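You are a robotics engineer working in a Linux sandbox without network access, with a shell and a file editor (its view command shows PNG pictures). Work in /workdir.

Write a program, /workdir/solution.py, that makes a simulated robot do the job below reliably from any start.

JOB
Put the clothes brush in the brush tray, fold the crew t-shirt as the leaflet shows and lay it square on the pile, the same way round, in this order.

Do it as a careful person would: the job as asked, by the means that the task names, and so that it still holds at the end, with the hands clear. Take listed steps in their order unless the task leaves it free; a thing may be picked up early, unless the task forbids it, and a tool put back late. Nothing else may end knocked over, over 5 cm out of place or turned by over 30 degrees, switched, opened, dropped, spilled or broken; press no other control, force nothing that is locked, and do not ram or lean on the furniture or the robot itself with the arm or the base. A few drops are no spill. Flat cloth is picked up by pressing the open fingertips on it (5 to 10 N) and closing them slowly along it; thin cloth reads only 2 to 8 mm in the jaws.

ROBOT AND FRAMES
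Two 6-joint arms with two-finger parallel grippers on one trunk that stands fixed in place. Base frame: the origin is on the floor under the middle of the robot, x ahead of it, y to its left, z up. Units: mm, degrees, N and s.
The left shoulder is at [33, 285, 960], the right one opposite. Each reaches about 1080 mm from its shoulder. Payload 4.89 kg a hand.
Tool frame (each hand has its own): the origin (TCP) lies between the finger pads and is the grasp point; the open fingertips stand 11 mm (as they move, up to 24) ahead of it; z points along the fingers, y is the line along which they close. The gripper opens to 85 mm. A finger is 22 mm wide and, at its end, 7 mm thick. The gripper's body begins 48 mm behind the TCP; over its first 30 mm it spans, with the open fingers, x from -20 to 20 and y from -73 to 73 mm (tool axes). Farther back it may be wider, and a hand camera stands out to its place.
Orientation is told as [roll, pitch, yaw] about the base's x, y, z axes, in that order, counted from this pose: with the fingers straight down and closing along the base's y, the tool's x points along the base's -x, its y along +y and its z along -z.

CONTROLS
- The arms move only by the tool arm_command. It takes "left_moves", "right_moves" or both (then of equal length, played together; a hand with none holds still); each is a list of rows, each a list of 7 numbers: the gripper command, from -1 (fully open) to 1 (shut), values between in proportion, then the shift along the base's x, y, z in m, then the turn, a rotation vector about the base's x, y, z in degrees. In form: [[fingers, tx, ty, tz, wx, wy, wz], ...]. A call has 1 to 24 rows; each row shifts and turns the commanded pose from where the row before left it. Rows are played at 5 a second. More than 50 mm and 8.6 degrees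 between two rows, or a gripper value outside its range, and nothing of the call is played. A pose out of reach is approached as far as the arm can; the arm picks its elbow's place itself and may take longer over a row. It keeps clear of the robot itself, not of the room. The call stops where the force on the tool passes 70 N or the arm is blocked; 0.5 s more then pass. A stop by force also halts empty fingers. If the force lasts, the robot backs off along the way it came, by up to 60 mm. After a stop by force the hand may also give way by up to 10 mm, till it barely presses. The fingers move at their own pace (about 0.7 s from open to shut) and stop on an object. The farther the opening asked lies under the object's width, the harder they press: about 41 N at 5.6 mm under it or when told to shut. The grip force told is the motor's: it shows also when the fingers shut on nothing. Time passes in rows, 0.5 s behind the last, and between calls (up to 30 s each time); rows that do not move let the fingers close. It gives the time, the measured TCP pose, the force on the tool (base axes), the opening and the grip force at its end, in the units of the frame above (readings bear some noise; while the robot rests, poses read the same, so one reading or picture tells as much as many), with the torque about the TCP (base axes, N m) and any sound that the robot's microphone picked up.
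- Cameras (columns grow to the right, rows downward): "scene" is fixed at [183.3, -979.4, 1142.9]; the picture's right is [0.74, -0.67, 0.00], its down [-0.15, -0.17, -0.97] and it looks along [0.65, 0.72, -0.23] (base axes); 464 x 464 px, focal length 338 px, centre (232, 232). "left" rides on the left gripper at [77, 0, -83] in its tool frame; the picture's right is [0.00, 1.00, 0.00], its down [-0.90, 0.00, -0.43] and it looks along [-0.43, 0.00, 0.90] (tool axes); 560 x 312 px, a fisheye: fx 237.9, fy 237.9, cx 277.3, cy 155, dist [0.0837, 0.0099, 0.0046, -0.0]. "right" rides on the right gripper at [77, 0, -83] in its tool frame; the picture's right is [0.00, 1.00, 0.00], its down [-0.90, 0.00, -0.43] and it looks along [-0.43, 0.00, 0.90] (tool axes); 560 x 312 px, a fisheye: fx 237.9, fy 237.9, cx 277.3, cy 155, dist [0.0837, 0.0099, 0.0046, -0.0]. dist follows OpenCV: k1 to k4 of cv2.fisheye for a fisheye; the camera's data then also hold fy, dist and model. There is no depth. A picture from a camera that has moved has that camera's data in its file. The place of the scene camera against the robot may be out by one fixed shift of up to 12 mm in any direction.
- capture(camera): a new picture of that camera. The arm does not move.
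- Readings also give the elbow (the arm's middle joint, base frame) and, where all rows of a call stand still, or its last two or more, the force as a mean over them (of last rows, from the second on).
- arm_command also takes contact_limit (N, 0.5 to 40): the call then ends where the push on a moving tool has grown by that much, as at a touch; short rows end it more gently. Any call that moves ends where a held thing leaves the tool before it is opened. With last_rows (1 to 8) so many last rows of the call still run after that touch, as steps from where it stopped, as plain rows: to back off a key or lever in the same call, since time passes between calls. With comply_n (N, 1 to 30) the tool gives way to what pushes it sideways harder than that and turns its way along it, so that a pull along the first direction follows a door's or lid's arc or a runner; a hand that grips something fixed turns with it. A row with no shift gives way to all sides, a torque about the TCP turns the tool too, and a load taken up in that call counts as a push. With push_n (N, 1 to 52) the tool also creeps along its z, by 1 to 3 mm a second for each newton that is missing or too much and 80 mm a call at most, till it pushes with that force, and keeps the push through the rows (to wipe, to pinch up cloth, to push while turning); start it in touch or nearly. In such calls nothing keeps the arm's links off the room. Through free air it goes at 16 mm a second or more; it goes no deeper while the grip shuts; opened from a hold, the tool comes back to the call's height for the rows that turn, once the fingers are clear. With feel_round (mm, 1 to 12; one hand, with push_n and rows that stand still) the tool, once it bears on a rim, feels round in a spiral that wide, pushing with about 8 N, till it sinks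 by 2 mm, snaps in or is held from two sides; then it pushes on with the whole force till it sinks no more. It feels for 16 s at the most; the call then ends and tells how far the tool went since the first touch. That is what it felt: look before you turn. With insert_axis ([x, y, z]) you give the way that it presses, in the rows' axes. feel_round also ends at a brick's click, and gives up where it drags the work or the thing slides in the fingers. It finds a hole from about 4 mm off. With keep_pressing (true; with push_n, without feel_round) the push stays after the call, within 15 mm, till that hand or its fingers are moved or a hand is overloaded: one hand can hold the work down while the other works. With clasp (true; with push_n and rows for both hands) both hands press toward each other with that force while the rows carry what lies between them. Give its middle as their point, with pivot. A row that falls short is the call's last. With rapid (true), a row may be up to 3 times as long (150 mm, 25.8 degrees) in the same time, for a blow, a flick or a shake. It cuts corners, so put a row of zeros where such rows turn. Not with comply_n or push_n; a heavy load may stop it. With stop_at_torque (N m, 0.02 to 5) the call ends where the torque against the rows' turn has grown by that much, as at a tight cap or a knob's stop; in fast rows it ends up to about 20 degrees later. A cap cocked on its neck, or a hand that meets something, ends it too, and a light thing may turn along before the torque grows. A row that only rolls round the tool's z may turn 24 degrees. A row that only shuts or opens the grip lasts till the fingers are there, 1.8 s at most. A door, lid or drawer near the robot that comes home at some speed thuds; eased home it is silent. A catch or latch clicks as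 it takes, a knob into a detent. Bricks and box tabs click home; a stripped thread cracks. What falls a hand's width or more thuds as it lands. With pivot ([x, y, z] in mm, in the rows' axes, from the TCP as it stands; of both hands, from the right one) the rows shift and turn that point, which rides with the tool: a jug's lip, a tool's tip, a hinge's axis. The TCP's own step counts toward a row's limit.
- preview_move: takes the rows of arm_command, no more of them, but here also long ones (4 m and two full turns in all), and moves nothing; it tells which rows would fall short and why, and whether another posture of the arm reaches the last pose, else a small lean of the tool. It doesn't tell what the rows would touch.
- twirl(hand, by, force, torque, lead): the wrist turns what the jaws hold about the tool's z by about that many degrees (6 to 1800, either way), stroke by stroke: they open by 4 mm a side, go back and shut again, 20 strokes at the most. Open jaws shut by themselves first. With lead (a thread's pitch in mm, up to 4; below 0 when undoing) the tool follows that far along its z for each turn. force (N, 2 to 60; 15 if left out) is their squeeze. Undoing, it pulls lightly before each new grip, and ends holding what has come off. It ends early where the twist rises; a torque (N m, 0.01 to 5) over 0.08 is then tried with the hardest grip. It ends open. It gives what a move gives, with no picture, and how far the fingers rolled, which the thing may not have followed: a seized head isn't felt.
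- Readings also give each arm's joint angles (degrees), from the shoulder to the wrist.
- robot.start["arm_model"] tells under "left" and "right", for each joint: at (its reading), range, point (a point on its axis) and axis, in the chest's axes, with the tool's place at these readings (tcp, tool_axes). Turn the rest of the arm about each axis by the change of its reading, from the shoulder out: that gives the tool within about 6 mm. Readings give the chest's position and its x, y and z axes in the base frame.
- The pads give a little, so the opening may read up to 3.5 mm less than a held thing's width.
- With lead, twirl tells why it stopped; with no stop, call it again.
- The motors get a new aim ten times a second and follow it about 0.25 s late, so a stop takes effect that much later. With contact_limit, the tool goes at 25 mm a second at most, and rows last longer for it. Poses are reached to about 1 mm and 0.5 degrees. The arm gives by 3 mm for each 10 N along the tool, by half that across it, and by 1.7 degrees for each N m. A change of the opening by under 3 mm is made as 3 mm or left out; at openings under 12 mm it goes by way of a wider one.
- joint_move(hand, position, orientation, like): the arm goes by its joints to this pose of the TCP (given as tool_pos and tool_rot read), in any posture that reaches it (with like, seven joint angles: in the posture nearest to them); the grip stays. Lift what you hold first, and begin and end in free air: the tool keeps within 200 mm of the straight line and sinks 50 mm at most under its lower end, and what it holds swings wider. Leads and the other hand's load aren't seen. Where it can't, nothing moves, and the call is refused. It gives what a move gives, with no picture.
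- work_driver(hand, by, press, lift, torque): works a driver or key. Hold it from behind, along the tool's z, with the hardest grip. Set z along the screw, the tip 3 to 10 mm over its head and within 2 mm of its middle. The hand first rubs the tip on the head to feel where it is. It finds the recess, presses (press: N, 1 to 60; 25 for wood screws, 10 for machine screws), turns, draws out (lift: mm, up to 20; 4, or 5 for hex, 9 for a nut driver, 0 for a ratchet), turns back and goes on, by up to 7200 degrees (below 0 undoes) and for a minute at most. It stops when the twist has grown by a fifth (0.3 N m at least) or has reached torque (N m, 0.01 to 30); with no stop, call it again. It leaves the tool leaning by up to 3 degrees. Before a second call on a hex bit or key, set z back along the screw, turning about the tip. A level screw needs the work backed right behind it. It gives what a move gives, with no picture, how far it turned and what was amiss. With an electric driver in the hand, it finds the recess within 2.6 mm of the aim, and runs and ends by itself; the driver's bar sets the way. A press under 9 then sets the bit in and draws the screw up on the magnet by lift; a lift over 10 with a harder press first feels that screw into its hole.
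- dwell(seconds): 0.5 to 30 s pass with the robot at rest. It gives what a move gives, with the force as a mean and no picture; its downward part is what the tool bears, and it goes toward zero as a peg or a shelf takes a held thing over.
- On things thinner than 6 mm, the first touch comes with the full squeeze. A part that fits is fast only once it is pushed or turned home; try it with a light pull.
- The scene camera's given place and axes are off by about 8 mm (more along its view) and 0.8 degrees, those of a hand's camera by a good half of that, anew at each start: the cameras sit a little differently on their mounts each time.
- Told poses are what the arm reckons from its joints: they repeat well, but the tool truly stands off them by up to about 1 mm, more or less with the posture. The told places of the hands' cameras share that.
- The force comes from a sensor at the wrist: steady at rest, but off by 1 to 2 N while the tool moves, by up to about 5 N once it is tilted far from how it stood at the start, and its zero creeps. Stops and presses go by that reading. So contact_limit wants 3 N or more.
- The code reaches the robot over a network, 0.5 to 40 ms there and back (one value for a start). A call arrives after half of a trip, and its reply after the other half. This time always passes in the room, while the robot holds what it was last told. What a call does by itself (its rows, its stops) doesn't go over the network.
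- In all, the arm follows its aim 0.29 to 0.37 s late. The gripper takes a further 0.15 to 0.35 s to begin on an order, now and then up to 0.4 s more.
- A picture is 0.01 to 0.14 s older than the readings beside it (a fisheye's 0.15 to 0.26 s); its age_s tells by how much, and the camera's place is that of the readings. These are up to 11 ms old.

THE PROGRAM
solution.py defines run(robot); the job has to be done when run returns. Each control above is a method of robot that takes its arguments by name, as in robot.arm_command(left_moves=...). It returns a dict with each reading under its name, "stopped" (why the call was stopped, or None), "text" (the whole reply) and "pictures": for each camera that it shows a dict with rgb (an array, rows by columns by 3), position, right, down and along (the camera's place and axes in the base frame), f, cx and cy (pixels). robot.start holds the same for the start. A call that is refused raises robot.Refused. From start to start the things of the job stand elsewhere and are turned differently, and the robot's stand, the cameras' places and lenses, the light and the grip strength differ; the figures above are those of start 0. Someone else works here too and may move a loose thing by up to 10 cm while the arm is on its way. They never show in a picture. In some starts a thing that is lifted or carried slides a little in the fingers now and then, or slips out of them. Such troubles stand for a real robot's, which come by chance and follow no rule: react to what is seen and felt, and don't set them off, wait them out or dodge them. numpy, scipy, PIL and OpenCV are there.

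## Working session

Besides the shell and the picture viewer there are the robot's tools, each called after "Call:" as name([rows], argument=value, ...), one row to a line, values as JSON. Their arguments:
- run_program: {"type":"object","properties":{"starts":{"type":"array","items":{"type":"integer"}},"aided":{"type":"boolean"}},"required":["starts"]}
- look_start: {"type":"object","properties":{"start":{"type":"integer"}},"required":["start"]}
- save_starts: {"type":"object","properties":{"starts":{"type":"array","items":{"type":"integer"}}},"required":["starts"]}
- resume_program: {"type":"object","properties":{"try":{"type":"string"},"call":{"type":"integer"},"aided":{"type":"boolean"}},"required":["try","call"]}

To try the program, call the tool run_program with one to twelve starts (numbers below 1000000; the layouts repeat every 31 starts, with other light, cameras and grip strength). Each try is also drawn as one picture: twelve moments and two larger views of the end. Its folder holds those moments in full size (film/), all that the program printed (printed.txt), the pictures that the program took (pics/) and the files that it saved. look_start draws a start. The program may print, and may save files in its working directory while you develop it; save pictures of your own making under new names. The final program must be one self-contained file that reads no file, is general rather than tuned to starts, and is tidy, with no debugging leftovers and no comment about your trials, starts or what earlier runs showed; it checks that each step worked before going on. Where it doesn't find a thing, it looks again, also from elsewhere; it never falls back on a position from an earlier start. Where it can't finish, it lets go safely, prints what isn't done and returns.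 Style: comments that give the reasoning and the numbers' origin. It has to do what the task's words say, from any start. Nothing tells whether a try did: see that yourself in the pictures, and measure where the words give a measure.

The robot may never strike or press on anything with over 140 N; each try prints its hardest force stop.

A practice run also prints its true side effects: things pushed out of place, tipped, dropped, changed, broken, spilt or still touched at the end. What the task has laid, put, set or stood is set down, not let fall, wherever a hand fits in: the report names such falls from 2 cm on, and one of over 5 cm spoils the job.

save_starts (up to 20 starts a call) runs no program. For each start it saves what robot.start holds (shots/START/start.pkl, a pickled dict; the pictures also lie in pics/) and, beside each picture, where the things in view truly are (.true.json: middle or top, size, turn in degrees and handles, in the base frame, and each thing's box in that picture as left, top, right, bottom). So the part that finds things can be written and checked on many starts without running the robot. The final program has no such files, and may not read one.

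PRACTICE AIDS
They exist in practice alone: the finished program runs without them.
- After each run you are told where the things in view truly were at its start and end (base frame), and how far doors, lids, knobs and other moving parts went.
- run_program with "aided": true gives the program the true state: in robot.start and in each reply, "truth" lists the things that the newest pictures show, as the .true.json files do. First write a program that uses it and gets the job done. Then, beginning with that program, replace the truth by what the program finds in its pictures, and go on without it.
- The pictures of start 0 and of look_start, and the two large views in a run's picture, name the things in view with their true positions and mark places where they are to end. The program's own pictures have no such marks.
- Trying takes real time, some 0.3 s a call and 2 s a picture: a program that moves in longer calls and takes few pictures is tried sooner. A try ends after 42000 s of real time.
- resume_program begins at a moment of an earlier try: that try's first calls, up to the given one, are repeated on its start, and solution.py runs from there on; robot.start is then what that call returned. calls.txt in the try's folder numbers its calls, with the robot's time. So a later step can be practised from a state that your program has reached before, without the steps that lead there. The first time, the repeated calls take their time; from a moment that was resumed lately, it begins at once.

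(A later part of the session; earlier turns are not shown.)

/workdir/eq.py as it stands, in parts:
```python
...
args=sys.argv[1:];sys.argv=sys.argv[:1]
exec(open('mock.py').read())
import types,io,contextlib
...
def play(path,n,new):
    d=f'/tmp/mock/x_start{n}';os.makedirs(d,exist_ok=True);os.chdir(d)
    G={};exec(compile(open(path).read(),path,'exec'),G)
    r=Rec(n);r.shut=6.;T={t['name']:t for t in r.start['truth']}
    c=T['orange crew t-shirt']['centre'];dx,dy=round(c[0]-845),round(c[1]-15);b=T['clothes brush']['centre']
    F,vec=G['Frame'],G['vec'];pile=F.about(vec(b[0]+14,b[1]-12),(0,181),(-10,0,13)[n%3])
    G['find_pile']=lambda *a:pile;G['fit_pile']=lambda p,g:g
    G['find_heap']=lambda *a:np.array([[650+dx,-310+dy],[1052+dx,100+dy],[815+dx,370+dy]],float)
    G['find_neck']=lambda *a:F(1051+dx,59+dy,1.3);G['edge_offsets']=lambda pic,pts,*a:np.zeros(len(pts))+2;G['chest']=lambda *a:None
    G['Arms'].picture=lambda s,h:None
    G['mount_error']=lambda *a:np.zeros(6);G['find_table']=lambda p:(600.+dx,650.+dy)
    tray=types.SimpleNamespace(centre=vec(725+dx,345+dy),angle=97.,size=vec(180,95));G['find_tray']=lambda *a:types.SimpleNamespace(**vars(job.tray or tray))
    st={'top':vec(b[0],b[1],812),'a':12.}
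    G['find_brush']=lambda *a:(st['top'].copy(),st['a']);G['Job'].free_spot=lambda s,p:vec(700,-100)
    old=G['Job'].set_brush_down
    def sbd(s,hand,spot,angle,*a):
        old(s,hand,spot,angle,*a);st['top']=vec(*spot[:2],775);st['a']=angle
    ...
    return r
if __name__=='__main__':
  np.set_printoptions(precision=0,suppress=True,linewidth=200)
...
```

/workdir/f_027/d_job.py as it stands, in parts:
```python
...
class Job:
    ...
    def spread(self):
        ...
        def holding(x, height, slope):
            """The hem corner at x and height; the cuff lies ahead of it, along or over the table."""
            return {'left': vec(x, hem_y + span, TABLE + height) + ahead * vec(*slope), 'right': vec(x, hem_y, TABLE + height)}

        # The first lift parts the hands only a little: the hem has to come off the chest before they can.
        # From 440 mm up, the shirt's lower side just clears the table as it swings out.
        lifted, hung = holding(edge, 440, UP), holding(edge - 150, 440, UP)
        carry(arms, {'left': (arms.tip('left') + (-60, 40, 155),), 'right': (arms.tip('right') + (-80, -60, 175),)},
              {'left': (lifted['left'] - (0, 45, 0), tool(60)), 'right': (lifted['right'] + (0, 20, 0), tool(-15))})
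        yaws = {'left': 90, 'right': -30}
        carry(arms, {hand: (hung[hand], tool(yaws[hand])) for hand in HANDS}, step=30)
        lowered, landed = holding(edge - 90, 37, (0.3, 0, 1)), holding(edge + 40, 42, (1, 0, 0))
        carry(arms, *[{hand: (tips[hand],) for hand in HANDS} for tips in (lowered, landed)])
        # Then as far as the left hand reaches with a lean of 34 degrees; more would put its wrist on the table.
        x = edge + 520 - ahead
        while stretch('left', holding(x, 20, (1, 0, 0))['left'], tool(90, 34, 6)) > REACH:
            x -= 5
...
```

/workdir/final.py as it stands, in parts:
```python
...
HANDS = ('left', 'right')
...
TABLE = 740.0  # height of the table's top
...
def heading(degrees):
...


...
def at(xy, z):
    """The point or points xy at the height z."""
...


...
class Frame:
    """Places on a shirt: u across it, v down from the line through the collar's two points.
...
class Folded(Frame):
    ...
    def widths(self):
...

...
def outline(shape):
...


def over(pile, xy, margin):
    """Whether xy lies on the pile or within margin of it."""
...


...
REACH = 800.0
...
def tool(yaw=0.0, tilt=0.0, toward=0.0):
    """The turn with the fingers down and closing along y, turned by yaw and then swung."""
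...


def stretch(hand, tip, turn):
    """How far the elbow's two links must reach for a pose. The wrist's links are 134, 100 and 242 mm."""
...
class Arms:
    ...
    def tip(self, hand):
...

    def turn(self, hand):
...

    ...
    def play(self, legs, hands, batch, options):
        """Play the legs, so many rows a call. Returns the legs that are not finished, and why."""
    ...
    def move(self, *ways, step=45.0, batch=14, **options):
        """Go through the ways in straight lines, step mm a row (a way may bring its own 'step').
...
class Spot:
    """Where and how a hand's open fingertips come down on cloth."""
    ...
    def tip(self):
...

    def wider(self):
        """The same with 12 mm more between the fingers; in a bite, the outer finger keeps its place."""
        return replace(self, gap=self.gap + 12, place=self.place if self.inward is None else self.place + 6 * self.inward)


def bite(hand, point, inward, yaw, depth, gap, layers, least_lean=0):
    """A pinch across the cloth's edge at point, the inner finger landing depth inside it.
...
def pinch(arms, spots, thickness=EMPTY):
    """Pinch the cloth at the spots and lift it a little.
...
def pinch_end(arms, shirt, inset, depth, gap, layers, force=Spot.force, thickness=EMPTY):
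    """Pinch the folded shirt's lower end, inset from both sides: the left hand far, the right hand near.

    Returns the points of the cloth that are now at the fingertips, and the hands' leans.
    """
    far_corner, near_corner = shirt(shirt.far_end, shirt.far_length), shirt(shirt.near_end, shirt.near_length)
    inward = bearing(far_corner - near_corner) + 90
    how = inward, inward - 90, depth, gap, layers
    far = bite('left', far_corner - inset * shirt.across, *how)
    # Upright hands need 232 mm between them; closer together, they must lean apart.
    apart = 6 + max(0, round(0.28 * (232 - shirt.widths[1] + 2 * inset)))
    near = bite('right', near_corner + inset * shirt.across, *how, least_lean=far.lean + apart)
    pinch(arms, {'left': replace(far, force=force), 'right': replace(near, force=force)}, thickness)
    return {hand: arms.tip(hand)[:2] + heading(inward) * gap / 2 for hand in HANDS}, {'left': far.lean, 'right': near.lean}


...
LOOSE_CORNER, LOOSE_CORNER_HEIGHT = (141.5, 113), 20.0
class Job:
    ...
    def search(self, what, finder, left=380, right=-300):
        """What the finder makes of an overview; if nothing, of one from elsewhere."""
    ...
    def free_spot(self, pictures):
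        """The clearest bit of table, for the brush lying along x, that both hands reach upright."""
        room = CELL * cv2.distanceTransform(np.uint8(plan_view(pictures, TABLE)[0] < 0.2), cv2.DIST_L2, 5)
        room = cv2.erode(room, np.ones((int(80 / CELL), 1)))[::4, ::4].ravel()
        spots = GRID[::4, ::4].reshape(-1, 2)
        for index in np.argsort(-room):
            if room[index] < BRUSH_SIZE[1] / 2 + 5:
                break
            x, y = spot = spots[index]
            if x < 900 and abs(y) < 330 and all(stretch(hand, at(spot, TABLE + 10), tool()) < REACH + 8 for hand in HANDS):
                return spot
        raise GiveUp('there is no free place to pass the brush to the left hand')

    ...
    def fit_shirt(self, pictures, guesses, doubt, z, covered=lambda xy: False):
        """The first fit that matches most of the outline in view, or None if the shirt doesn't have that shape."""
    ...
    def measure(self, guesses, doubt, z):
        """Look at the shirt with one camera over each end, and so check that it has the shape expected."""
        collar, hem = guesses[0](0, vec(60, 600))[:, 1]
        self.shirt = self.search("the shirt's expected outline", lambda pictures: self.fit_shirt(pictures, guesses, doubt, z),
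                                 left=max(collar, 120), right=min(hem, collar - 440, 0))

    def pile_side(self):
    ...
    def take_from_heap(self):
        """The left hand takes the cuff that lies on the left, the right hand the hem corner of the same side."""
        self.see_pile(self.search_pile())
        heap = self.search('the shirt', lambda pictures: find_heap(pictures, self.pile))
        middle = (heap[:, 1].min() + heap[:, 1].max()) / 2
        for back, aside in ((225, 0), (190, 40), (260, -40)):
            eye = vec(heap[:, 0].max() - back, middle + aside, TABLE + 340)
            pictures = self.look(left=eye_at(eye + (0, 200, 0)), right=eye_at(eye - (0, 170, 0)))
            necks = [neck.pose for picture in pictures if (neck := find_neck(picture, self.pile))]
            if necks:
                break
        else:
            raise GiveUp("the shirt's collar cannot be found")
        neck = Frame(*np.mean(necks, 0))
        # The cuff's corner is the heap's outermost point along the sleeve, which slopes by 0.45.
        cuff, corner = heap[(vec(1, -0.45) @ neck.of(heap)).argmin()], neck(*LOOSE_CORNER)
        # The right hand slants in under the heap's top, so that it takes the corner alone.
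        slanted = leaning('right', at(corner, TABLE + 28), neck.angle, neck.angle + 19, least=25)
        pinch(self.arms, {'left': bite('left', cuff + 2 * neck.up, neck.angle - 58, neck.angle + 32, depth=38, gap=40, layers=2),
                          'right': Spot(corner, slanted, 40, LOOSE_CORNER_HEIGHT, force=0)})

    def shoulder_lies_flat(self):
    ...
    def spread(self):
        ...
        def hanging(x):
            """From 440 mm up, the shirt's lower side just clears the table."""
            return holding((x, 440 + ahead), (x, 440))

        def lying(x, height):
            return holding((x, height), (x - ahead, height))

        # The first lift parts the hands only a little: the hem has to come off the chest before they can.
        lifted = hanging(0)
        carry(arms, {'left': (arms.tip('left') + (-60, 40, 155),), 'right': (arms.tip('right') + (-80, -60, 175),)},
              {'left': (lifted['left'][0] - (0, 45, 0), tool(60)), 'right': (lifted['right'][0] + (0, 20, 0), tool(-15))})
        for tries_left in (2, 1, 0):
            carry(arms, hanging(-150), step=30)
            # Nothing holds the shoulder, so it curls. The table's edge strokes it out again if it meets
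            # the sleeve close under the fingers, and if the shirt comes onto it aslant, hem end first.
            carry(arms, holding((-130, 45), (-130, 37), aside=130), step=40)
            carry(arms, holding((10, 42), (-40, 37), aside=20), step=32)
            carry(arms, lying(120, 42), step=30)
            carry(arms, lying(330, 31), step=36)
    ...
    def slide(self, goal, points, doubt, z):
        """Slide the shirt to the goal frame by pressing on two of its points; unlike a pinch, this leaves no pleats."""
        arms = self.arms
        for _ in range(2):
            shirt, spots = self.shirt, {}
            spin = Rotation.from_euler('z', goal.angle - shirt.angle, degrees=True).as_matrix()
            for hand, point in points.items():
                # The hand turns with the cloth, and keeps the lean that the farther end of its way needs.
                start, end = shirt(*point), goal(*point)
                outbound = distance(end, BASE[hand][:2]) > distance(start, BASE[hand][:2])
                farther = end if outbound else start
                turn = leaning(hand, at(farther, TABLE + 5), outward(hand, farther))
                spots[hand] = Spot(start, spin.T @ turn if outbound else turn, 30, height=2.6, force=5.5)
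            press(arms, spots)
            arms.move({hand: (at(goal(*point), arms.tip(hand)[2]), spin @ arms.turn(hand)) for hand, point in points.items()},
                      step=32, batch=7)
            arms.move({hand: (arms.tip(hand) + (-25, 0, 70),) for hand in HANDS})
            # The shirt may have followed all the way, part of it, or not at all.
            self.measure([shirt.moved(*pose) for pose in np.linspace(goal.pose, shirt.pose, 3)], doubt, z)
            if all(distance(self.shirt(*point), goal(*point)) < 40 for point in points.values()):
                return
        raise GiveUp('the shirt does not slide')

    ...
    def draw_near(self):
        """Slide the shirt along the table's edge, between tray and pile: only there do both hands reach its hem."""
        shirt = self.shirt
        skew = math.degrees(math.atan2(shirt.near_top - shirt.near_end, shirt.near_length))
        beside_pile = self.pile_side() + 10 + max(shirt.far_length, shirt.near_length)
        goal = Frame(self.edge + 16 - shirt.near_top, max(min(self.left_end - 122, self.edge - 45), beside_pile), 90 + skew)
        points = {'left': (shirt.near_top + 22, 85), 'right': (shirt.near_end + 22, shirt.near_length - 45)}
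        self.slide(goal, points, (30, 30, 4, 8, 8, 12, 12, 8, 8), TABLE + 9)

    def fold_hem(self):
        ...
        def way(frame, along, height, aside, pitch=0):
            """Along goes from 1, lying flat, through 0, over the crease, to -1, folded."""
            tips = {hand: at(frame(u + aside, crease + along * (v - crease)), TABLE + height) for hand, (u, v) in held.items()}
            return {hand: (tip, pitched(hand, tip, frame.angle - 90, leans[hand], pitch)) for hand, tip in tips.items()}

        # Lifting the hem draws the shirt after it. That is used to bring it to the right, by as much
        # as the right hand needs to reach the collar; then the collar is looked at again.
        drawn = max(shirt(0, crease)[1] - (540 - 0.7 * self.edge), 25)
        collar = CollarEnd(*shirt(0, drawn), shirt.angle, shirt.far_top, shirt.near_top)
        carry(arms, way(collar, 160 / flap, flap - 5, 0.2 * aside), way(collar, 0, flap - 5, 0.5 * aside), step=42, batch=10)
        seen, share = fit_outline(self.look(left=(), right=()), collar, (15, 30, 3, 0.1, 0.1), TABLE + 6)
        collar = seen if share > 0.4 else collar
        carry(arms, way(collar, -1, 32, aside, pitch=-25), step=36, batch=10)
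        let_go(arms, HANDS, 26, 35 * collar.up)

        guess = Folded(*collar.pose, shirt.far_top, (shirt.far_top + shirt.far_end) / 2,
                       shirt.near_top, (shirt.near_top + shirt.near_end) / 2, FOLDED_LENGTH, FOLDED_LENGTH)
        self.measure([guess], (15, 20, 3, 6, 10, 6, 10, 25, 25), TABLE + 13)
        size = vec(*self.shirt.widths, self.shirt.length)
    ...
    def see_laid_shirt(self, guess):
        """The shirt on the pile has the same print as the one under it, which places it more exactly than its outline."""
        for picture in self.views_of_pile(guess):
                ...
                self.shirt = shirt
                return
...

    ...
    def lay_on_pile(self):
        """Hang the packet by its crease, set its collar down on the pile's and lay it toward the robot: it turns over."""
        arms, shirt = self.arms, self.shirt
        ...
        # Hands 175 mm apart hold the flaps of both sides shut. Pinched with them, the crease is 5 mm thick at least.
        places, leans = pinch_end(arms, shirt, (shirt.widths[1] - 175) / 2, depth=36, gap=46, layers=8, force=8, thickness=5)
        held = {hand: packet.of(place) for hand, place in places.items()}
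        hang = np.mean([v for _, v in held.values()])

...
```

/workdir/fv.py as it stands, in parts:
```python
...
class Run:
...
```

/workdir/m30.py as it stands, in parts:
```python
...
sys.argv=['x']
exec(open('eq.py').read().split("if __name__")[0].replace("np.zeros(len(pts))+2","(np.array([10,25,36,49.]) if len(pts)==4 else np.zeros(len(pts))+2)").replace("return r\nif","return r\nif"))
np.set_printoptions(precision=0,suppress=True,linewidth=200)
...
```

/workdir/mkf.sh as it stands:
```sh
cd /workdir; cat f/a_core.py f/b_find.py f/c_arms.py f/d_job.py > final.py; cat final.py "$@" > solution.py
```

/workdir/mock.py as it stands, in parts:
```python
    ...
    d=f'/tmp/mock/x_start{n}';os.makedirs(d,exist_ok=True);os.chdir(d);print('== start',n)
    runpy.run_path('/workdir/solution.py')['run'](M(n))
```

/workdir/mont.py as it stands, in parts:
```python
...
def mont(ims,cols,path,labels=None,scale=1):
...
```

```bash
cd /workdir && python - <<'E'
p='/workdir/f/d_job.py';s=open(p).read()
def rep(a,b):
    global s
    assert s.count(a)==1,a
    s=s.replace(a,b)
rep("""        return replace(self, gap=self.gap + 12, place=self.place if self.inward is None else self.place + 6 * self.inward)
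""","""        place = self.place if self.inward is None else self.place + 6 * self.inward
        return replace(self, gap=self.gap + 12, place=place)
""")
rep("""    return {hand: arms.tip(hand)[:2] + heading(inward) * gap / 2 for hand in HANDS}, {'left': far.lean, 'right': near.lean}
""","""    places = {hand: arms.tip(hand)[:2] + heading(inward) * gap / 2 for hand in HANDS}
    return places, {'left': far.lean, 'right': near.lean}
""")
rep("""            if x < 900 and abs(y) < 330 and all(stretch(hand, at(spot, TABLE + 10), tool()) < REACH + 8 for hand in HANDS):
""","""            reached = (stretch(hand, at(spot, TABLE + 10), tool()) < REACH + 8 for hand in HANDS)
            if x < 900 and abs(y) < 330 and all(reached):
""")
rep("""        self.shirt = self.search("the shirt's expected outline", lambda pictures: self.fit_shirt(pictures, guesses, doubt, z),
""","""        self.shirt = self.search("the shirt's expected outline",
                                 lambda pictures: self.fit_shirt(pictures, guesses, doubt, z),
""")
rep("""        pinch(self.arms, {'left': bite('left', cuff + 2 * neck.up, neck.angle - 58, neck.angle + 32, depth=38, gap=40, layers=2),
                          'right': Spot(corner, slanted, 40, LOOSE_CORNER_HEIGHT, force=0)})
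""","""        on_cuff = bite('left', cuff + 2 * neck.up, neck.angle - 58, neck.angle + 32, depth=38, gap=40, layers=2)
        pinch(self.arms, {'left': on_cuff, 'right': Spot(corner, slanted, 40, LOOSE_CORNER_HEIGHT, force=0)})
""")
rep("""        lifted = hanging(0)
""","""        lifted = {hand: tip for hand, (tip, _) in hanging(0).items()}
""")
rep("""(lifted['left'][0] - (0, 45, 0), tool(60)), 'right': (lifted['right'][0] + (0, 20, 0), tool(-15))})""","""(lifted['left'] - (0, 45, 0), tool(60)), 'right': (lifted['right'] + (0, 20, 0), tool(-15))})""")
rep("""            arms.move({hand: (at(goal(*point), arms.tip(hand)[2]), spin @ arms.turn(hand)) for hand, point in points.items()},
                      step=32, batch=7)
""","""            arms.move({hand: (at(goal(*point), arms.tip(hand)[2]), spin @ arms.turn(hand))
                       for hand, point in points.items()}, step=32, batch=7)
""")
rep("""        goal = Frame(self.edge + 16 - shirt.near_top, max(min(self.left_end - 122, self.edge - 45), beside_pile), 90 + skew)
""","""        collar_y = max(min(self.left_end - 122, self.edge - 45), beside_pile)
        goal = Frame(self.edge + 16 - shirt.near_top, collar_y, 90 + skew)
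""")
rep("""            tips = {hand: at(frame(u + aside, crease + along * (v - crease)), TABLE + height) for hand, (u, v) in held.items()}
""","""            tips = {hand: at(frame(u + aside, crease + along * (v - crease)), TABLE + height)
                    for hand, (u, v) in held.items()}
""")
rep("""way(collar, 0, flap - 5, 0.5 * aside), step=42, batch=10)""","""way(collar, 0, flap - 5, 0.5 * aside),
              step=42, batch=10)""")
rep('''"""The shirt on the pile has the same print as the one under it, which places it more exactly than its outline."""''','''"""The laid shirt has the same print as the one under it, which places it more exactly than its outline."""''')
rep('''"""Hang the packet by its crease, set its collar down on the pile's and lay it toward the robot: it turns over."""''','''"""Hang the packet by its crease, set its collar on the pile's and lay it toward the robot: it turns over."""''')
rep("""        places, leans = pinch_end(arms, shirt, (shirt.widths[1] - 175) / 2, depth=36, gap=46, layers=8, force=8, thickness=5)
""","""        inset = (shirt.widths[1] - 175) / 2
        places, leans = pinch_end(arms, shirt, inset, depth=36, gap=46, layers=8, force=8, thickness=5)
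""")
open(p,'w').write(s)
E
sh mkf.sh; awk 'length>120 {print FILENAME":"FNR": "length}' f/*.py
cat > m31.py <<'E'
import sys
sys.argv=['x']
exec(open('eq.py').read().split("if __name__")[0].replace("np.zeros(len(pts))+2","(np.array([10,25,36,49.]) if len(pts)==4 else np.zeros(len(pts))+2)"))
for n in (2604,2703,2906,3008):
    a,b=play('/tmp/before.py',n,1),play('/workdir/solution.py',n,1)
    print(n,len(a.track),len(b.track),max(np.abs(x[1]-y[1]).max() for x,y in zip(a.track,b.track)))
exec(open('/workdir/eq.py').read().split("if __name__")[0].replace("open('mock.py')","open('/workdir/mock.py')"))
b=play('/workdir/solution.py',2604,1);print(len(b.track),b.l['t'])
E
python m31.py 2>&1 | grep -v -E '^Folded|^Laid'; cmp final.py solution.py; python -m pyflakes solution.py 2>&1 | head; mkdir -p f_030 && cp f/*.py f_030/; cp final.py final_030.py; python -c "
for n in [3007,3011,3008,3013,3009,3020,3022,3014,3034,3030,3017,3016]: print(n, n%31)"
```

```text
2604 169 169 0.0
2703 167 167 0.0
!!REACH right [ 956.   56. 1005.] 817
!!REACH right [ 956.   56. 1005.] 817
2906 168 168 0.0
3008 168 168 0.0
183 288.3
python3.13: No module named pyflakes
3007 0
3011 4
3008 1
3013 6
3009 2
3020 13
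3022 15
3014 7
3034 27
3030 23
3017 10
3016 9
```

Call:
run_program(starts=[3010,3015,3017,3019,3020,3024,3025,3026,3029,3030,3032,3034])

```text
start 3010: the program ran to its end; ended at 332 s after 214 calls; force stops 0; side effects: none; picture: runs/030_start3010/film.png
truly, at the start (base frame, mm): clothes brush middle [851.0, -380.0, 796.0], turned -81.0 degrees; crew tray top [694.0, 403.0, 744.0], turned -16.0 degrees; orange crew t-shirt middle [845.0, 115.0, 749.0], its own corners (two of the hem, then the upper outer ends) [[927.0, 14.0, 775.0], [772.0, 181.0, 765.0], [892.0, -199.0, 741.0], [832.0, 468.0, 741.0]], the middle of its top edge [1032.0, 159.0, 742.0], 50% lying open; brush tray middle [694.0, 403.0, 751.0], turned -16.0 degrees
truly, at the end (base frame, mm): clothes brush middle [683.0, 396.0, 760.0], turned 166.0 degrees; crew tray top [689.0, 407.0, 744.0], turned -15.0 degrees; orange crew t-shirt middle [840.0, -390.0, 790.0], its own corners (two of the hem, then the upper outer ends) [[983.0, -344.0, 784.0], [986.0, -478.0, 788.0], [909.0, -357.0, 787.0], [925.0, -436.0, 797.0]], the middle of its top edge [1027.0, -385.0, 781.0], 30% lying open; brush tray middle [689.0, 407.0, 751.0], turned -15.0 degrees
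Folded: 289 mm wide at the collar, 282 at the crease, 353 long.
Laid: -5 mm across, -4 mm along and -0.5 degrees off the pile.
Done.

start 3015: the program ran to its end; ended at 75 s after 58 calls; force stops 0; side effects: none; picture: runs/030_start3015/film.png
truly, at the start (base frame, mm): clothes brush middle [807.0, -301.0, 796.0], turned -76.0 degrees; crew tray top [690.0, 407.0, 744.0], turned -2.0 degrees; orange crew t-shirt middle [845.0, 215.0, 749.0], its own corners (two of the hem, then the upper outer ends) [[927.0, 114.0, 775.0], [772.0, 281.0, 765.0], [892.0, -100.0, 741.0], [833.0, 567.0, 741.0]], the middle of its top edge [1032.0, 258.0, 742.0], 50% lying open; folded crew t-shirt middle [819.0, -313.0, 769.0], turned -87.0 degrees; folded crew t-shirt middle [823.0, -307.0, 749.0], turned -90.0 degrees; brush tray middle [690.0, 407.0, 751.0], turned -2.0 degrees
truly, at the end (base frame, mm): clothes brush middle [689.0, 392.0, 760.0], turned -2.0 degrees; crew tray top [690.0, 407.0, 744.0], turned -2.0 degrees; orange crew t-shirt middle [845.0, 215.0, 749.0], its own corners (two of the hem, then the upper outer ends) [[927.0, 114.0, 775.0], [772.0, 281.0, 765.0], [892.0, -100.0, 741.0], [833.0, 567.0, 741.0]], the middle of its top edge [1032.0, 258.0, 742.0], 50% lying open; brush tray middle [690.0, 407.0, 751.0], turned -2.0 degrees; tile leaflet middle [650.0, -932.0, 873.0], turned 0.0 degrees
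Stopped: the tray cannot be found.
Not done: put the brush in the tray; slide the tray aside; take the shirt up; spread it face down; fold its far side in; slide its near side onto the table; fold its near side in; slide it back; fold its hem up; bring the pile near; lay the shirt on the pile; put the pile back; put the tray back.

start 3017: the program ran to its end; ended at 312 s after 205 calls; force stops 0; side effects: none; picture: runs/030_start3017/film.png
truly, at the start (base frame, mm): clothes brush middle [876.0, -371.0, 796.0], turned -83.0 degrees; crew tray top [755.0, 383.0, 744.0], turned -20.0 degrees; orange crew t-shirt middle [895.0, 115.0, 749.0], its own corners (two of the hem, then the upper outer ends) [[977.0, 14.0, 775.0], [822.0, 181.0, 765.0], [942.0, -200.0, 741.0], [882.0, 467.0, 741.0]], the middle of its top edge [1082.0, 158.0, 742.0], 50% lying open; brush tray middle [755.0, 383.0, 751.0], turned -20.0 degrees
truly, at the end (base frame, mm): clothes brush middle [754.0, 374.0, 760.0], turned 159.0 degrees; crew tray top [755.0, 384.0, 744.0], turned -19.0 degrees; orange crew t-shirt middle [863.0, -384.0, 793.0], its own corners (two of the hem, then the upper outer ends) [[977.0, -340.0, 783.0], [994.0, -468.0, 785.0], [936.0, -391.0, 784.0], [958.0, -392.0, 787.0]], the middle of its top edge [1051.0, -387.0, 781.0], 30% lying open; brush tray middle [755.0, 384.0, 751.0], turned -19.0 degrees
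Folded: 291 mm wide at the collar, 294 at the crease, 357 long.
Laid: -2 mm across, -6 mm along and 1.0 degrees off the pile.
Done.

start 3019: the program ran to its end; ended at 304 s after 200 calls; force stops 0; side effects: none; picture: runs/030_start3019/film.png
truly, at the start (base frame, mm): clothes brush middle [833.0, -392.0, 796.0], turned -69.0 degrees; crew tray top [722.0, 433.0, 744.0], turned -9.0 degrees; orange crew t-shirt middle [845.0, 115.0, 749.0], its own corners (two of the hem, then the upper outer ends) [[927.0, 14.0, 775.0], [772.0, 181.0, 765.0], [892.0, -200.0, 741.0], [832.0, 467.0, 741.0]], the middle of its top edge [1032.0, 158.0, 742.0], 50% lying open; brush tray middle [722.0, 433.0, 751.0], turned -9.0 degrees
truly, at the end (base frame, mm): clothes brush middle [722.0, 426.0, 760.0], turned 171.0 degrees; crew tray top [720.0, 435.0, 744.0], turned -9.0 degrees; orange crew t-shirt middle [831.0, -411.0, 793.0], its own corners (two of the hem, then the upper outer ends) [[931.0, -309.0, 785.0], [986.0, -450.0, 785.0], [912.0, -387.0, 794.0], [931.0, -404.0, 792.0]], the middle of its top edge [1011.0, -385.0, 781.0], 30% lying open; brush tray middle [720.0, 435.0, 751.0], turned -9.0 degrees
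Folded: 289 mm wide at the collar, 290 at the crease, 360 long.
Laid: 2 mm across, -12 mm along and -2.0 degrees off the pile.
Done.

start 3020: the program ran to its end; ended at 322 s after 206 calls; force stops 0; side effects: none; picture: runs/030_start3020/film.png
truly, at the start (base frame, mm): clothes brush middle [910.0, -349.0, 796.0], turned -76.0 degrees; crew tray top [736.0, 390.0, 744.0], turned -1.0 degrees; orange crew t-shirt middle [895.0, 165.0, 749.0], its own corners (two of the hem, then the upper outer ends) [[977.0, 64.0, 775.0], [822.0, 231.0, 765.0], [942.0, -150.0, 741.0], [882.0, 517.0, 741.0]], the middle of its top edge [1082.0, 208.0, 742.0], 50% lying open; brush tray middle [736.0, 390.0, 751.0], turned -1.0 degrees
truly, at the end (base frame, mm): clothes brush middle [736.0, 384.0, 760.0], turned -179.0 degrees; crew tray top [735.0, 395.0, 744.0], turned 0.0 degrees; orange crew t-shirt middle [897.0, -366.0, 792.0], its own corners (two of the hem, then the upper outer ends) [[1022.0, -274.0, 783.0], [1041.0, -479.0, 783.0], [975.0, -350.0, 784.0], [993.0, -367.0, 799.0]], the middle of its top edge [1082.0, -348.0, 781.0], 31% lying open; brush tray middle [735.0, 395.0, 751.0], turned 0.0 degrees
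Folded: 291 mm wide at the collar, 293 at the crease, 361 long.
Laid: -3 mm across, -8 mm along and -0.5 degrees off the pile.
Done.

start 3024: the program ran to its end; ended at 301 s after 198 calls; force stops 0; side effects: none; picture: runs/030_start3024/film.png
truly, at the start (base frame, mm): clothes brush middle [825.0, -364.0, 796.0], turned -77.0 degrees; crew tray top [724.0, 458.0, 744.0], turned -3.0 degrees; orange crew t-shirt middle [845.0, 165.0, 749.0], its own corners (two of the hem, then the upper outer ends) [[927.0, 64.0, 775.0], [772.0, 231.0, 765.0], [892.0, -150.0, 741.0], [832.0, 517.0, 741.0]], the middle of its top edge [1032.0, 208.0, 742.0], 50% lying open; brush tray middle [724.0, 458.0, 751.0], turned -3.0 degrees; folded crew t-shirt middle [836.0, -376.0, 769.0], turned -87.0 degrees; folded crew t-shirt middle [840.0, -371.0, 749.0], turned -90.0 degrees
truly, at the end (base frame, mm): clothes brush middle [727.0, 452.0, 760.0], turned 178.0 degrees; crew tray top [724.0, 458.0, 744.0], turned -3.0 degrees; orange crew t-shirt middle [824.0, -388.0, 791.0], its own corners (two of the hem, then the upper outer ends) [[943.0, -296.0, 787.0], [960.0, -485.0, 793.0], [883.0, -363.0, 798.0], [918.0, -386.0, 791.0]], the middle of its top edge [1016.0, -383.0, 781.0], 30% lying open; brush tray middle [724.0, 458.0, 751.0], turned -3.0 degrees
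Folded: 275 mm wide at the collar, 283 at the crease, 362 long.
Laid: -1 mm across, -16 mm along and -1.0 degrees off the pile.
Done.

start 3025: the program ran to its end; ended at 308 s after 199 calls; force stops 0; side effects: none; picture: runs/030_start3025/film.png
truly, at the start (base frame, mm): clothes brush middle [852.0, -478.0, 796.0], turned -81.0 degrees; crew tray top [727.0, 351.0, 744.0], turned 7.0 degrees; orange crew t-shirt middle [845.0, 15.0, 749.0], its own corners (two of the hem, then the upper outer ends) [[927.0, -86.0, 775.0], [772.0, 81.0, 765.0], [892.0, -300.0, 741.0], [832.0, 367.0, 741.0]], the middle of its top edge [1032.0, 58.0, 742.0], 50% lying open; folded crew t-shirt middle [863.0, -491.0, 769.0], turned -92.0 degrees; folded crew t-shirt middle [868.0, -490.0, 749.0], turned -94.0 degrees; brush tray middle [727.0, 351.0, 751.0], turned 7.0 degrees
truly, at the end (base frame, mm): clothes brush middle [724.0, 348.0, 760.0], turned -172.0 degrees; crew tray top [721.0, 355.0, 744.0], turned 7.0 degrees; orange crew t-shirt middle [847.0, -493.0, 792.0], its own corners (two of the hem, then the upper outer ends) [[996.0, -415.0, 787.0], [990.0, -592.0, 784.0], [904.0, -474.0, 786.0], [951.0, -494.0, 791.0]], the middle of its top edge [1034.0, -509.0, 781.0], 30% lying open; brush tray middle [721.0, 355.0, 751.0], turned 7.0 degrees
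Folded: 288 mm wide at the collar, 293 at the crease, 361 long.
Laid: 1 mm across, -10 mm along and -3.5 degrees off the pile.
Done.

start 3026: the program ran to its end; ended at 313 s after 200 calls; force stops 0; side effects: none; picture: runs/030_start3026/film.png
truly, at the start (base frame, mm): clothes brush middle [851.0, -472.0, 796.0], turned -82.0 degrees; crew tray top [709.0, 315.0, 744.0], turned 10.0 degrees; orange crew t-shirt middle [845.0, 65.0, 749.0], its own corners (two of the hem, then the upper outer ends) [[927.0, -36.0, 775.0], [772.0, 131.0, 765.0], [892.0, -250.0, 741.0], [832.0, 417.0, 741.0]], the middle of its top edge [1032.0, 108.0, 742.0], 50% lying open; brush tray middle [709.0, 315.0, 751.0], turned 10.0 degrees
truly, at the end (base frame, mm): clothes brush middle [704.0, 308.0, 760.0], turned -170.0 degrees; crew tray top [702.0, 318.0, 744.0], turned 10.0 degrees; orange crew t-shirt middle [845.0, -487.0, 793.0], its own corners (two of the hem, then the upper outer ends) [[983.0, -391.0, 784.0], [986.0, -574.0, 789.0], [909.0, -488.0, 784.0], [939.0, -483.0, 787.0]], the middle of its top edge [1032.0, -492.0, 781.0], 30% lying open
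Folded: 288 mm wide at the collar, 292 at the crease, 360 long.
Laid: -5 mm across, -8 mm along and 0.0 degrees off the pile.
Done.

start 3029: the program ran to its end; ended at 304 s after 199 calls; force stops 0; side effects: none; picture: runs/030_start3029/film.png
truly, at the start (base frame, mm): clothes brush middle [836.0, -458.0, 796.0], turned -83.0 degrees; crew tray top [679.0, 296.0, 744.0], turned -5.0 degrees; orange crew t-shirt middle [845.0, 65.0, 749.0], its own corners (two of the hem, then the upper outer ends) [[927.0, -36.0, 775.0], [772.0, 131.0, 765.0], [892.0, -250.0, 741.0], [832.0, 417.0, 741.0]], the middle of its top edge [1032.0, 108.0, 742.0], 50% lying open; brush tray middle [679.0, 296.0, 751.0], turned -5.0 degrees; folded crew t-shirt middle [846.0, -472.0, 769.0], turned -94.0 degrees; folded crew t-shirt middle [851.0, -473.0, 749.0], turned -97.0 degrees
truly, at the end (base frame, mm): clothes brush middle [680.0, 290.0, 760.0], turned 176.0 degrees; crew tray top [680.0, 296.0, 744.0], turned -5.0 degrees; orange crew t-shirt middle [833.0, -474.0, 793.0], its own corners (two of the hem, then the upper outer ends) [[967.0, -411.0, 785.0], [961.0, -564.0, 786.0], [893.0, -469.0, 784.0], [935.0, -487.0, 787.0]], the middle of its top edge [1021.0, -491.0, 781.0], 30% lying open
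Folded: 288 mm wide at the collar, 287 at the crease, 359 long.
Laid: -1 mm across, -14 mm along and -2.0 degrees off the pile.
Done.

start 3030: the program ran to its end; ended at 307 s after 199 calls; force stops 0; side effects: none; picture: runs/030_start3030/film.png
truly, at the start (base frame, mm): clothes brush middle [876.0, -315.0, 796.0], turned -75.0 degrees; crew tray top [746.0, 529.0, 744.0], turned -17.0 degrees; orange crew t-shirt middle [895.0, 215.0, 749.0], its own corners (two of the hem, then the upper outer ends) [[977.0, 114.0, 775.0], [822.0, 281.0, 765.0], [942.0, -100.0, 741.0], [883.0, 567.0, 741.0]], the middle of its top edge [1082.0, 258.0, 742.0], 50% lying open; brush tray middle [746.0, 529.0, 751.0], turned -17.0 degrees
truly, at the end (base frame, mm): clothes brush middle [732.0, 524.0, 760.0], turned 164.0 degrees; crew tray top [738.0, 536.0, 744.0], turned -17.0 degrees; orange crew t-shirt middle [869.0, -331.0, 792.0], its own corners (two of the hem, then the upper outer ends) [[989.0, -264.0, 786.0], [1025.0, -397.0, 786.0], [945.0, -302.0, 784.0], [957.0, -359.0, 796.0]], the middle of its top edge [1059.0, -316.0, 781.0], 30% lying open; brush tray middle [738.0, 536.0, 751.0], turned -17.0 degrees; tile leaflet middle [700.0, -932.0, 873.0], turned 0.0 degrees
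Folded: 293 mm wide at the collar, 278 at the crease, 354 long.
Laid: -9 mm across, -10 mm along and -1.0 degrees off the pile.
Done.

start 3032: the program ran to its end; ended at 341 s after 214 calls; force stops 0; side effects: none; picture: runs/030_start3032/film.png
truly, at the start (base frame, mm): clothes brush middle [842.0, -513.0, 796.0], turned -90.0 degrees; crew tray top [689.0, 237.0, 744.0], turned 5.0 degrees; orange crew t-shirt middle [845.0, 15.0, 749.0], its own corners (two of the hem, then the upper outer ends) [[927.0, -86.0, 775.0], [772.0, 81.0, 765.0], [892.0, -299.0, 741.0], [832.0, 368.0, 741.0]], the middle of its top edge [1032.0, 59.0, 742.0], 50% lying open; brush tray middle [689.0, 237.0, 751.0], turned 5.0 degrees
truly, at the end (base frame, mm): clothes brush middle [697.0, 237.0, 760.0], turned -174.0 degrees; crew tray top [690.0, 240.0, 744.0], turned 6.0 degrees; orange crew t-shirt middle [841.0, -533.0, 794.0], its own corners (two of the hem, then the upper outer ends) [[969.0, -468.0, 783.0], [964.0, -632.0, 789.0], [920.0, -538.0, 789.0], [944.0, -529.0, 794.0]], the middle of its top edge [1026.0, -567.0, 781.0], 29% lying open
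Folded: 279 mm wide at the collar, 285 at the crease, 361 long.
Laid: -1 mm across, -16 mm along and -0.5 degrees off the pile.
Done.

start 3034: the program ran to its end; ended at 324 s after 213 calls; force stops 0; side effects: none; picture: runs/030_start3034/film.png
truly, at the start (base frame, mm): clothes brush middle [882.0, -360.0, 796.0], turned -85.0 degrees; crew tray top [720.0, 358.0, 744.0], turned 3.0 degrees; orange crew t-shirt middle [895.0, 165.0, 749.0], its own corners (two of the hem, then the upper outer ends) [[977.0, 64.0, 775.0], [822.0, 231.0, 765.0], [942.0, -150.0, 741.0], [882.0, 517.0, 741.0]], the middle of its top edge [1082.0, 208.0, 742.0], 50% lying open; brush tray middle [720.0, 358.0, 751.0], turned 3.0 degrees; folded crew t-shirt middle [892.0, -374.0, 769.0], turned -95.0 degrees; folded crew t-shirt middle [897.0, -376.0, 749.0], turned -98.0 degrees
truly, at the end (base frame, mm): clothes brush middle [729.0, 346.0, 760.0], turned -177.0 degrees; crew tray top [726.0, 357.0, 744.0], turned 4.0 degrees; orange crew t-shirt middle [872.0, -388.0, 792.0], its own corners (two of the hem, then the upper outer ends) [[1005.0, -339.0, 782.0], [1007.0, -488.0, 784.0], [931.0, -368.0, 785.0], [954.0, -406.0, 785.0]], the middle of its top edge [1062.0, -420.0, 781.0], 29% lying open; brush tray middle [726.0, 357.0, 751.0], turned 4.0 degrees
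Folded: 281 mm wide at the collar, 281 at the crease, 360 long.
Laid: -2 mm across, -13 mm along and -5.0 degrees off the pile.
Not done: the shirt does not lie square on the pile.
```

```bash
cd /workdir && cat ev2.py && python ev2.py 030 v/a.png 3010 3017 3019 3020 3024 3025 3026 3029 3030 3032 3034; ls runs/030_start3015/pics; cat runs/030_start3015/calls.txt | cut -c1-150 | tail -30
```

```text
# ev2.py RUN out starts : laid shirts at z=795, with the pile's sides dotted
from ev import *
run,out=sys.argv[1:3];ims=[];labs=[]
for s in sys.argv[3:]:
    R=Run(run,s);pile,b,a,l=pile_views(R);P=R.pic(a);z=795
    im,px=ortho([P],pile,z,u0=-200,u1=200,v0=-40,v1=400,mm=float(os.environ.get('MM',1.1)))
    im=np.uint8(np.clip(im*(190/np.percentile(im[...,2],90)),0,255))
    for u in (-143,143):
        for v in range(-5,368,12): cv2.line(im,px(u,v),px(u,v+2),(0,255,0),1)
    for v in (-5,367):
        for u in range(-143,143,12): cv2.line(im,px(u,v),px(u+2,v),(0,255,0),1)
    vs=np.arange(50,330,10.);n=len(vs)
    L=-143-edge_offsets(P,pile(-143+0*vs,vs),np.tile(-pile.across,(n,1)),z,50);Rr=143+edge_offsets(P,pile(143+0*vs,vs),np.tile(pile.across,(n,1)),z,50)
    top=''
    if os.path.exists(R.dir+'/log.txt'):
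        m=re.findall(r"'top_z': ([\d.]+)",open(R.dir+'/log.txt').read());top=m[-1] if m else ''
    print(s,'left %.0f right %.0f widest %.0f'%(np.nanmin(L),np.nanmax(Rr),np.nanmax(Rr-L)),'L',L[::5].round(),'R',Rr[::5].round(),top)
    ims.append(im);labs.append(s)
mont(ims,4,out,labs)
3010 left -155 right 147 widest 301 L [-146. -155. -153. -149. -148. -148.] R [142. 146. 142. 136. 133. 134.] 
3017 left -158 right 147 widest 305 L [-139. -158. -154. -151. -147. -147.] R [138. 147. 144. 143. 140. 142.] 
3019 left -155 right 154 widest 307 L [  nan -150. -149. -144. -144. -142.] R [147. 153. 151. 147. 146. 143.] 
3020 left -153 right 163 widest 316 L [-147. -153. -150. -149. -145. -141.] R [156. 159. 157. 152. 149. 141.] 
3024 left -150 right 154 widest 303 L [-147. -150. -146. -142. -142. -139.] R [150. 153. 149. 143. 140. 140.] 
3025 left -147 right 154 widest 299 L [-138. -143. -146. -146. -146. -143.] R [148. 154. 149. 145. 145. 141.] 
3026 left -152 right 153 widest 303 L [-145. -150. -150. -150. -144. -146.] R [148. 153. 150. 145. 142. 144.] 
3029 left -146 right 154 widest 301 L [-143. -146. -143. -145. -144. -143.] R [152. 154. 151. 148. 143. 141.] 
3030 left -155 right 151 widest 304 L [  nan -154. -152. -151. -147. -147.] R [145. 150. 145. 138. 134. 133.] 
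3032 left -147 right 152 widest 297 L [-139. -146. -145. -137. -136. -133.] R [144. 151. 146. 145. 142. 143.] 
3034 left -141 right 159 widest 300 L [-140. -141. -137. -134. -133. -134.] R [155. 159. 150. 145. 141. 139.] 
000_left.json
000_left.png
000_right.json
000_right.png
000_scene.json
000_scene.png
002_left.json
002_left.png
003_right.json
003_right.png
006_left.json
006_left.png
007_right.json
007_right.png
009_left.json
009_left.png
010_right.json
010_right.png
012_left.json
012_left.png
013_right.json
013_right.png
016_left.json
016_left.png
017_right.json
017_right.png
019_left.json
019_left.png
020_right.json
020_right.png
024_right.json
024_right.png
036_left.json
036_left.png
037_right.json
037_right.png
041_left.json
041_left.png
049_left.json
049_left.png
058_left.json
058_left.png
061_left.json
061_left.png
062_right.json
062_right.png
064_left.json
064_left.png
065_right.json
065_right.png
067_left.json
067_left.png
068_right.json
068_right.png
29 31.3 s arm_command
30 34.0 s arm_command
31 34.0 s capture
32 34.1 s capture
33 37.8 s arm_command
34 41.4 s arm_command
35 41.4 s capture
36 42.9 s arm_command
37 44.9 s arm_command
38 47.2 s arm_command
39 48.5 s arm_command
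40 50.8 s arm_command
41 50.8 s capture
42 53.2 s arm_command
43 55.3 s arm_command
44 58.0 s arm_command
45 59.2 s arm_command
46 61.3 s arm_command
47 64.4 s arm_command
48 64.4 s capture
49 68.2 s arm_command
50 68.2 s capture
51 68.2 s capture
52 70.2 s arm_command
53 70.2 s capture
54 70.2 s capture
55 72.5 s arm_command
56 72.5 s capture
57 72.5 s capture
58 75.4 s arm_command
```

View /workdir/v/a.png

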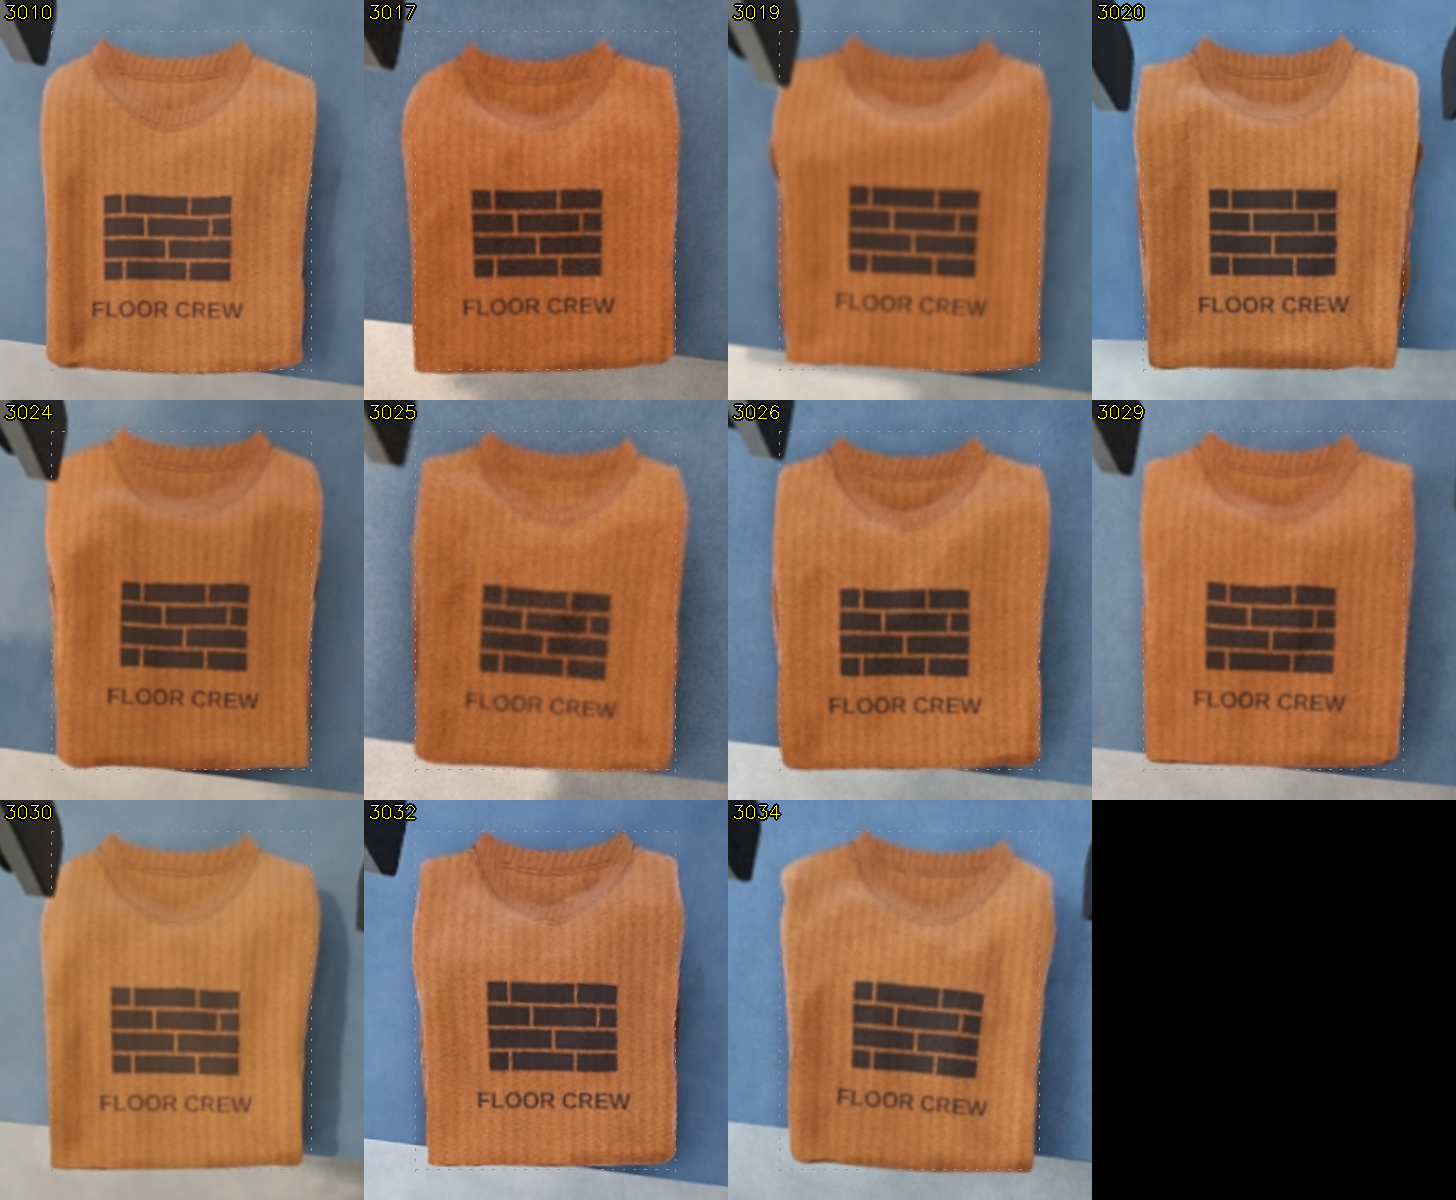

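```bash
cd /workdir && cat fv.py && cat > t15.py <<'E'
from fv import *
from mont import mont
R=Run('030',3015);ims=[]
for n in ('009_left','049_left','058_left','061_left'):
    ims.append(cv2.imread(f'{R.dir}/pics/{n}.png'))
mont(ims,2,'v/a.png',['009','049','058','061'])
E
python t15.py
```

```text
# dev loader for the final program's functions + a run's pictures
import glob,json,re,sys,ast,os
from final import *
np.set_printoptions(precision=1, suppress=True, linewidth=200)
def load(f,mount=None):
    d=json.load(open(f[:-4]+'.json'));d['rgb']=cv2.imread(f)[...,::-1].copy()
    p=Picture(d);p.file=f
    return p if mount is None else p.remounted(mount)
class Run:
    def __init__(s,run,n):
        s.dir=f'/workdir/runs/{run}_start{n}';s.files=[f for f in sorted(glob.glob(s.dir+'/pics/*.png')) if '/000_' not in f]
        s.mount={}
        for h in HANDS:
            t,ti,o=[load(f) for f in [f for f in s.files if h in f][:3]];s.mount[h]=mount_error(o,t,ti)
    def pic(s,f): return load(f,s.mount['left' if 'left' in f else 'right'])
    def eye(s,f): return np.array(json.load(open(f[:-4]+'.json'))['position'])
```

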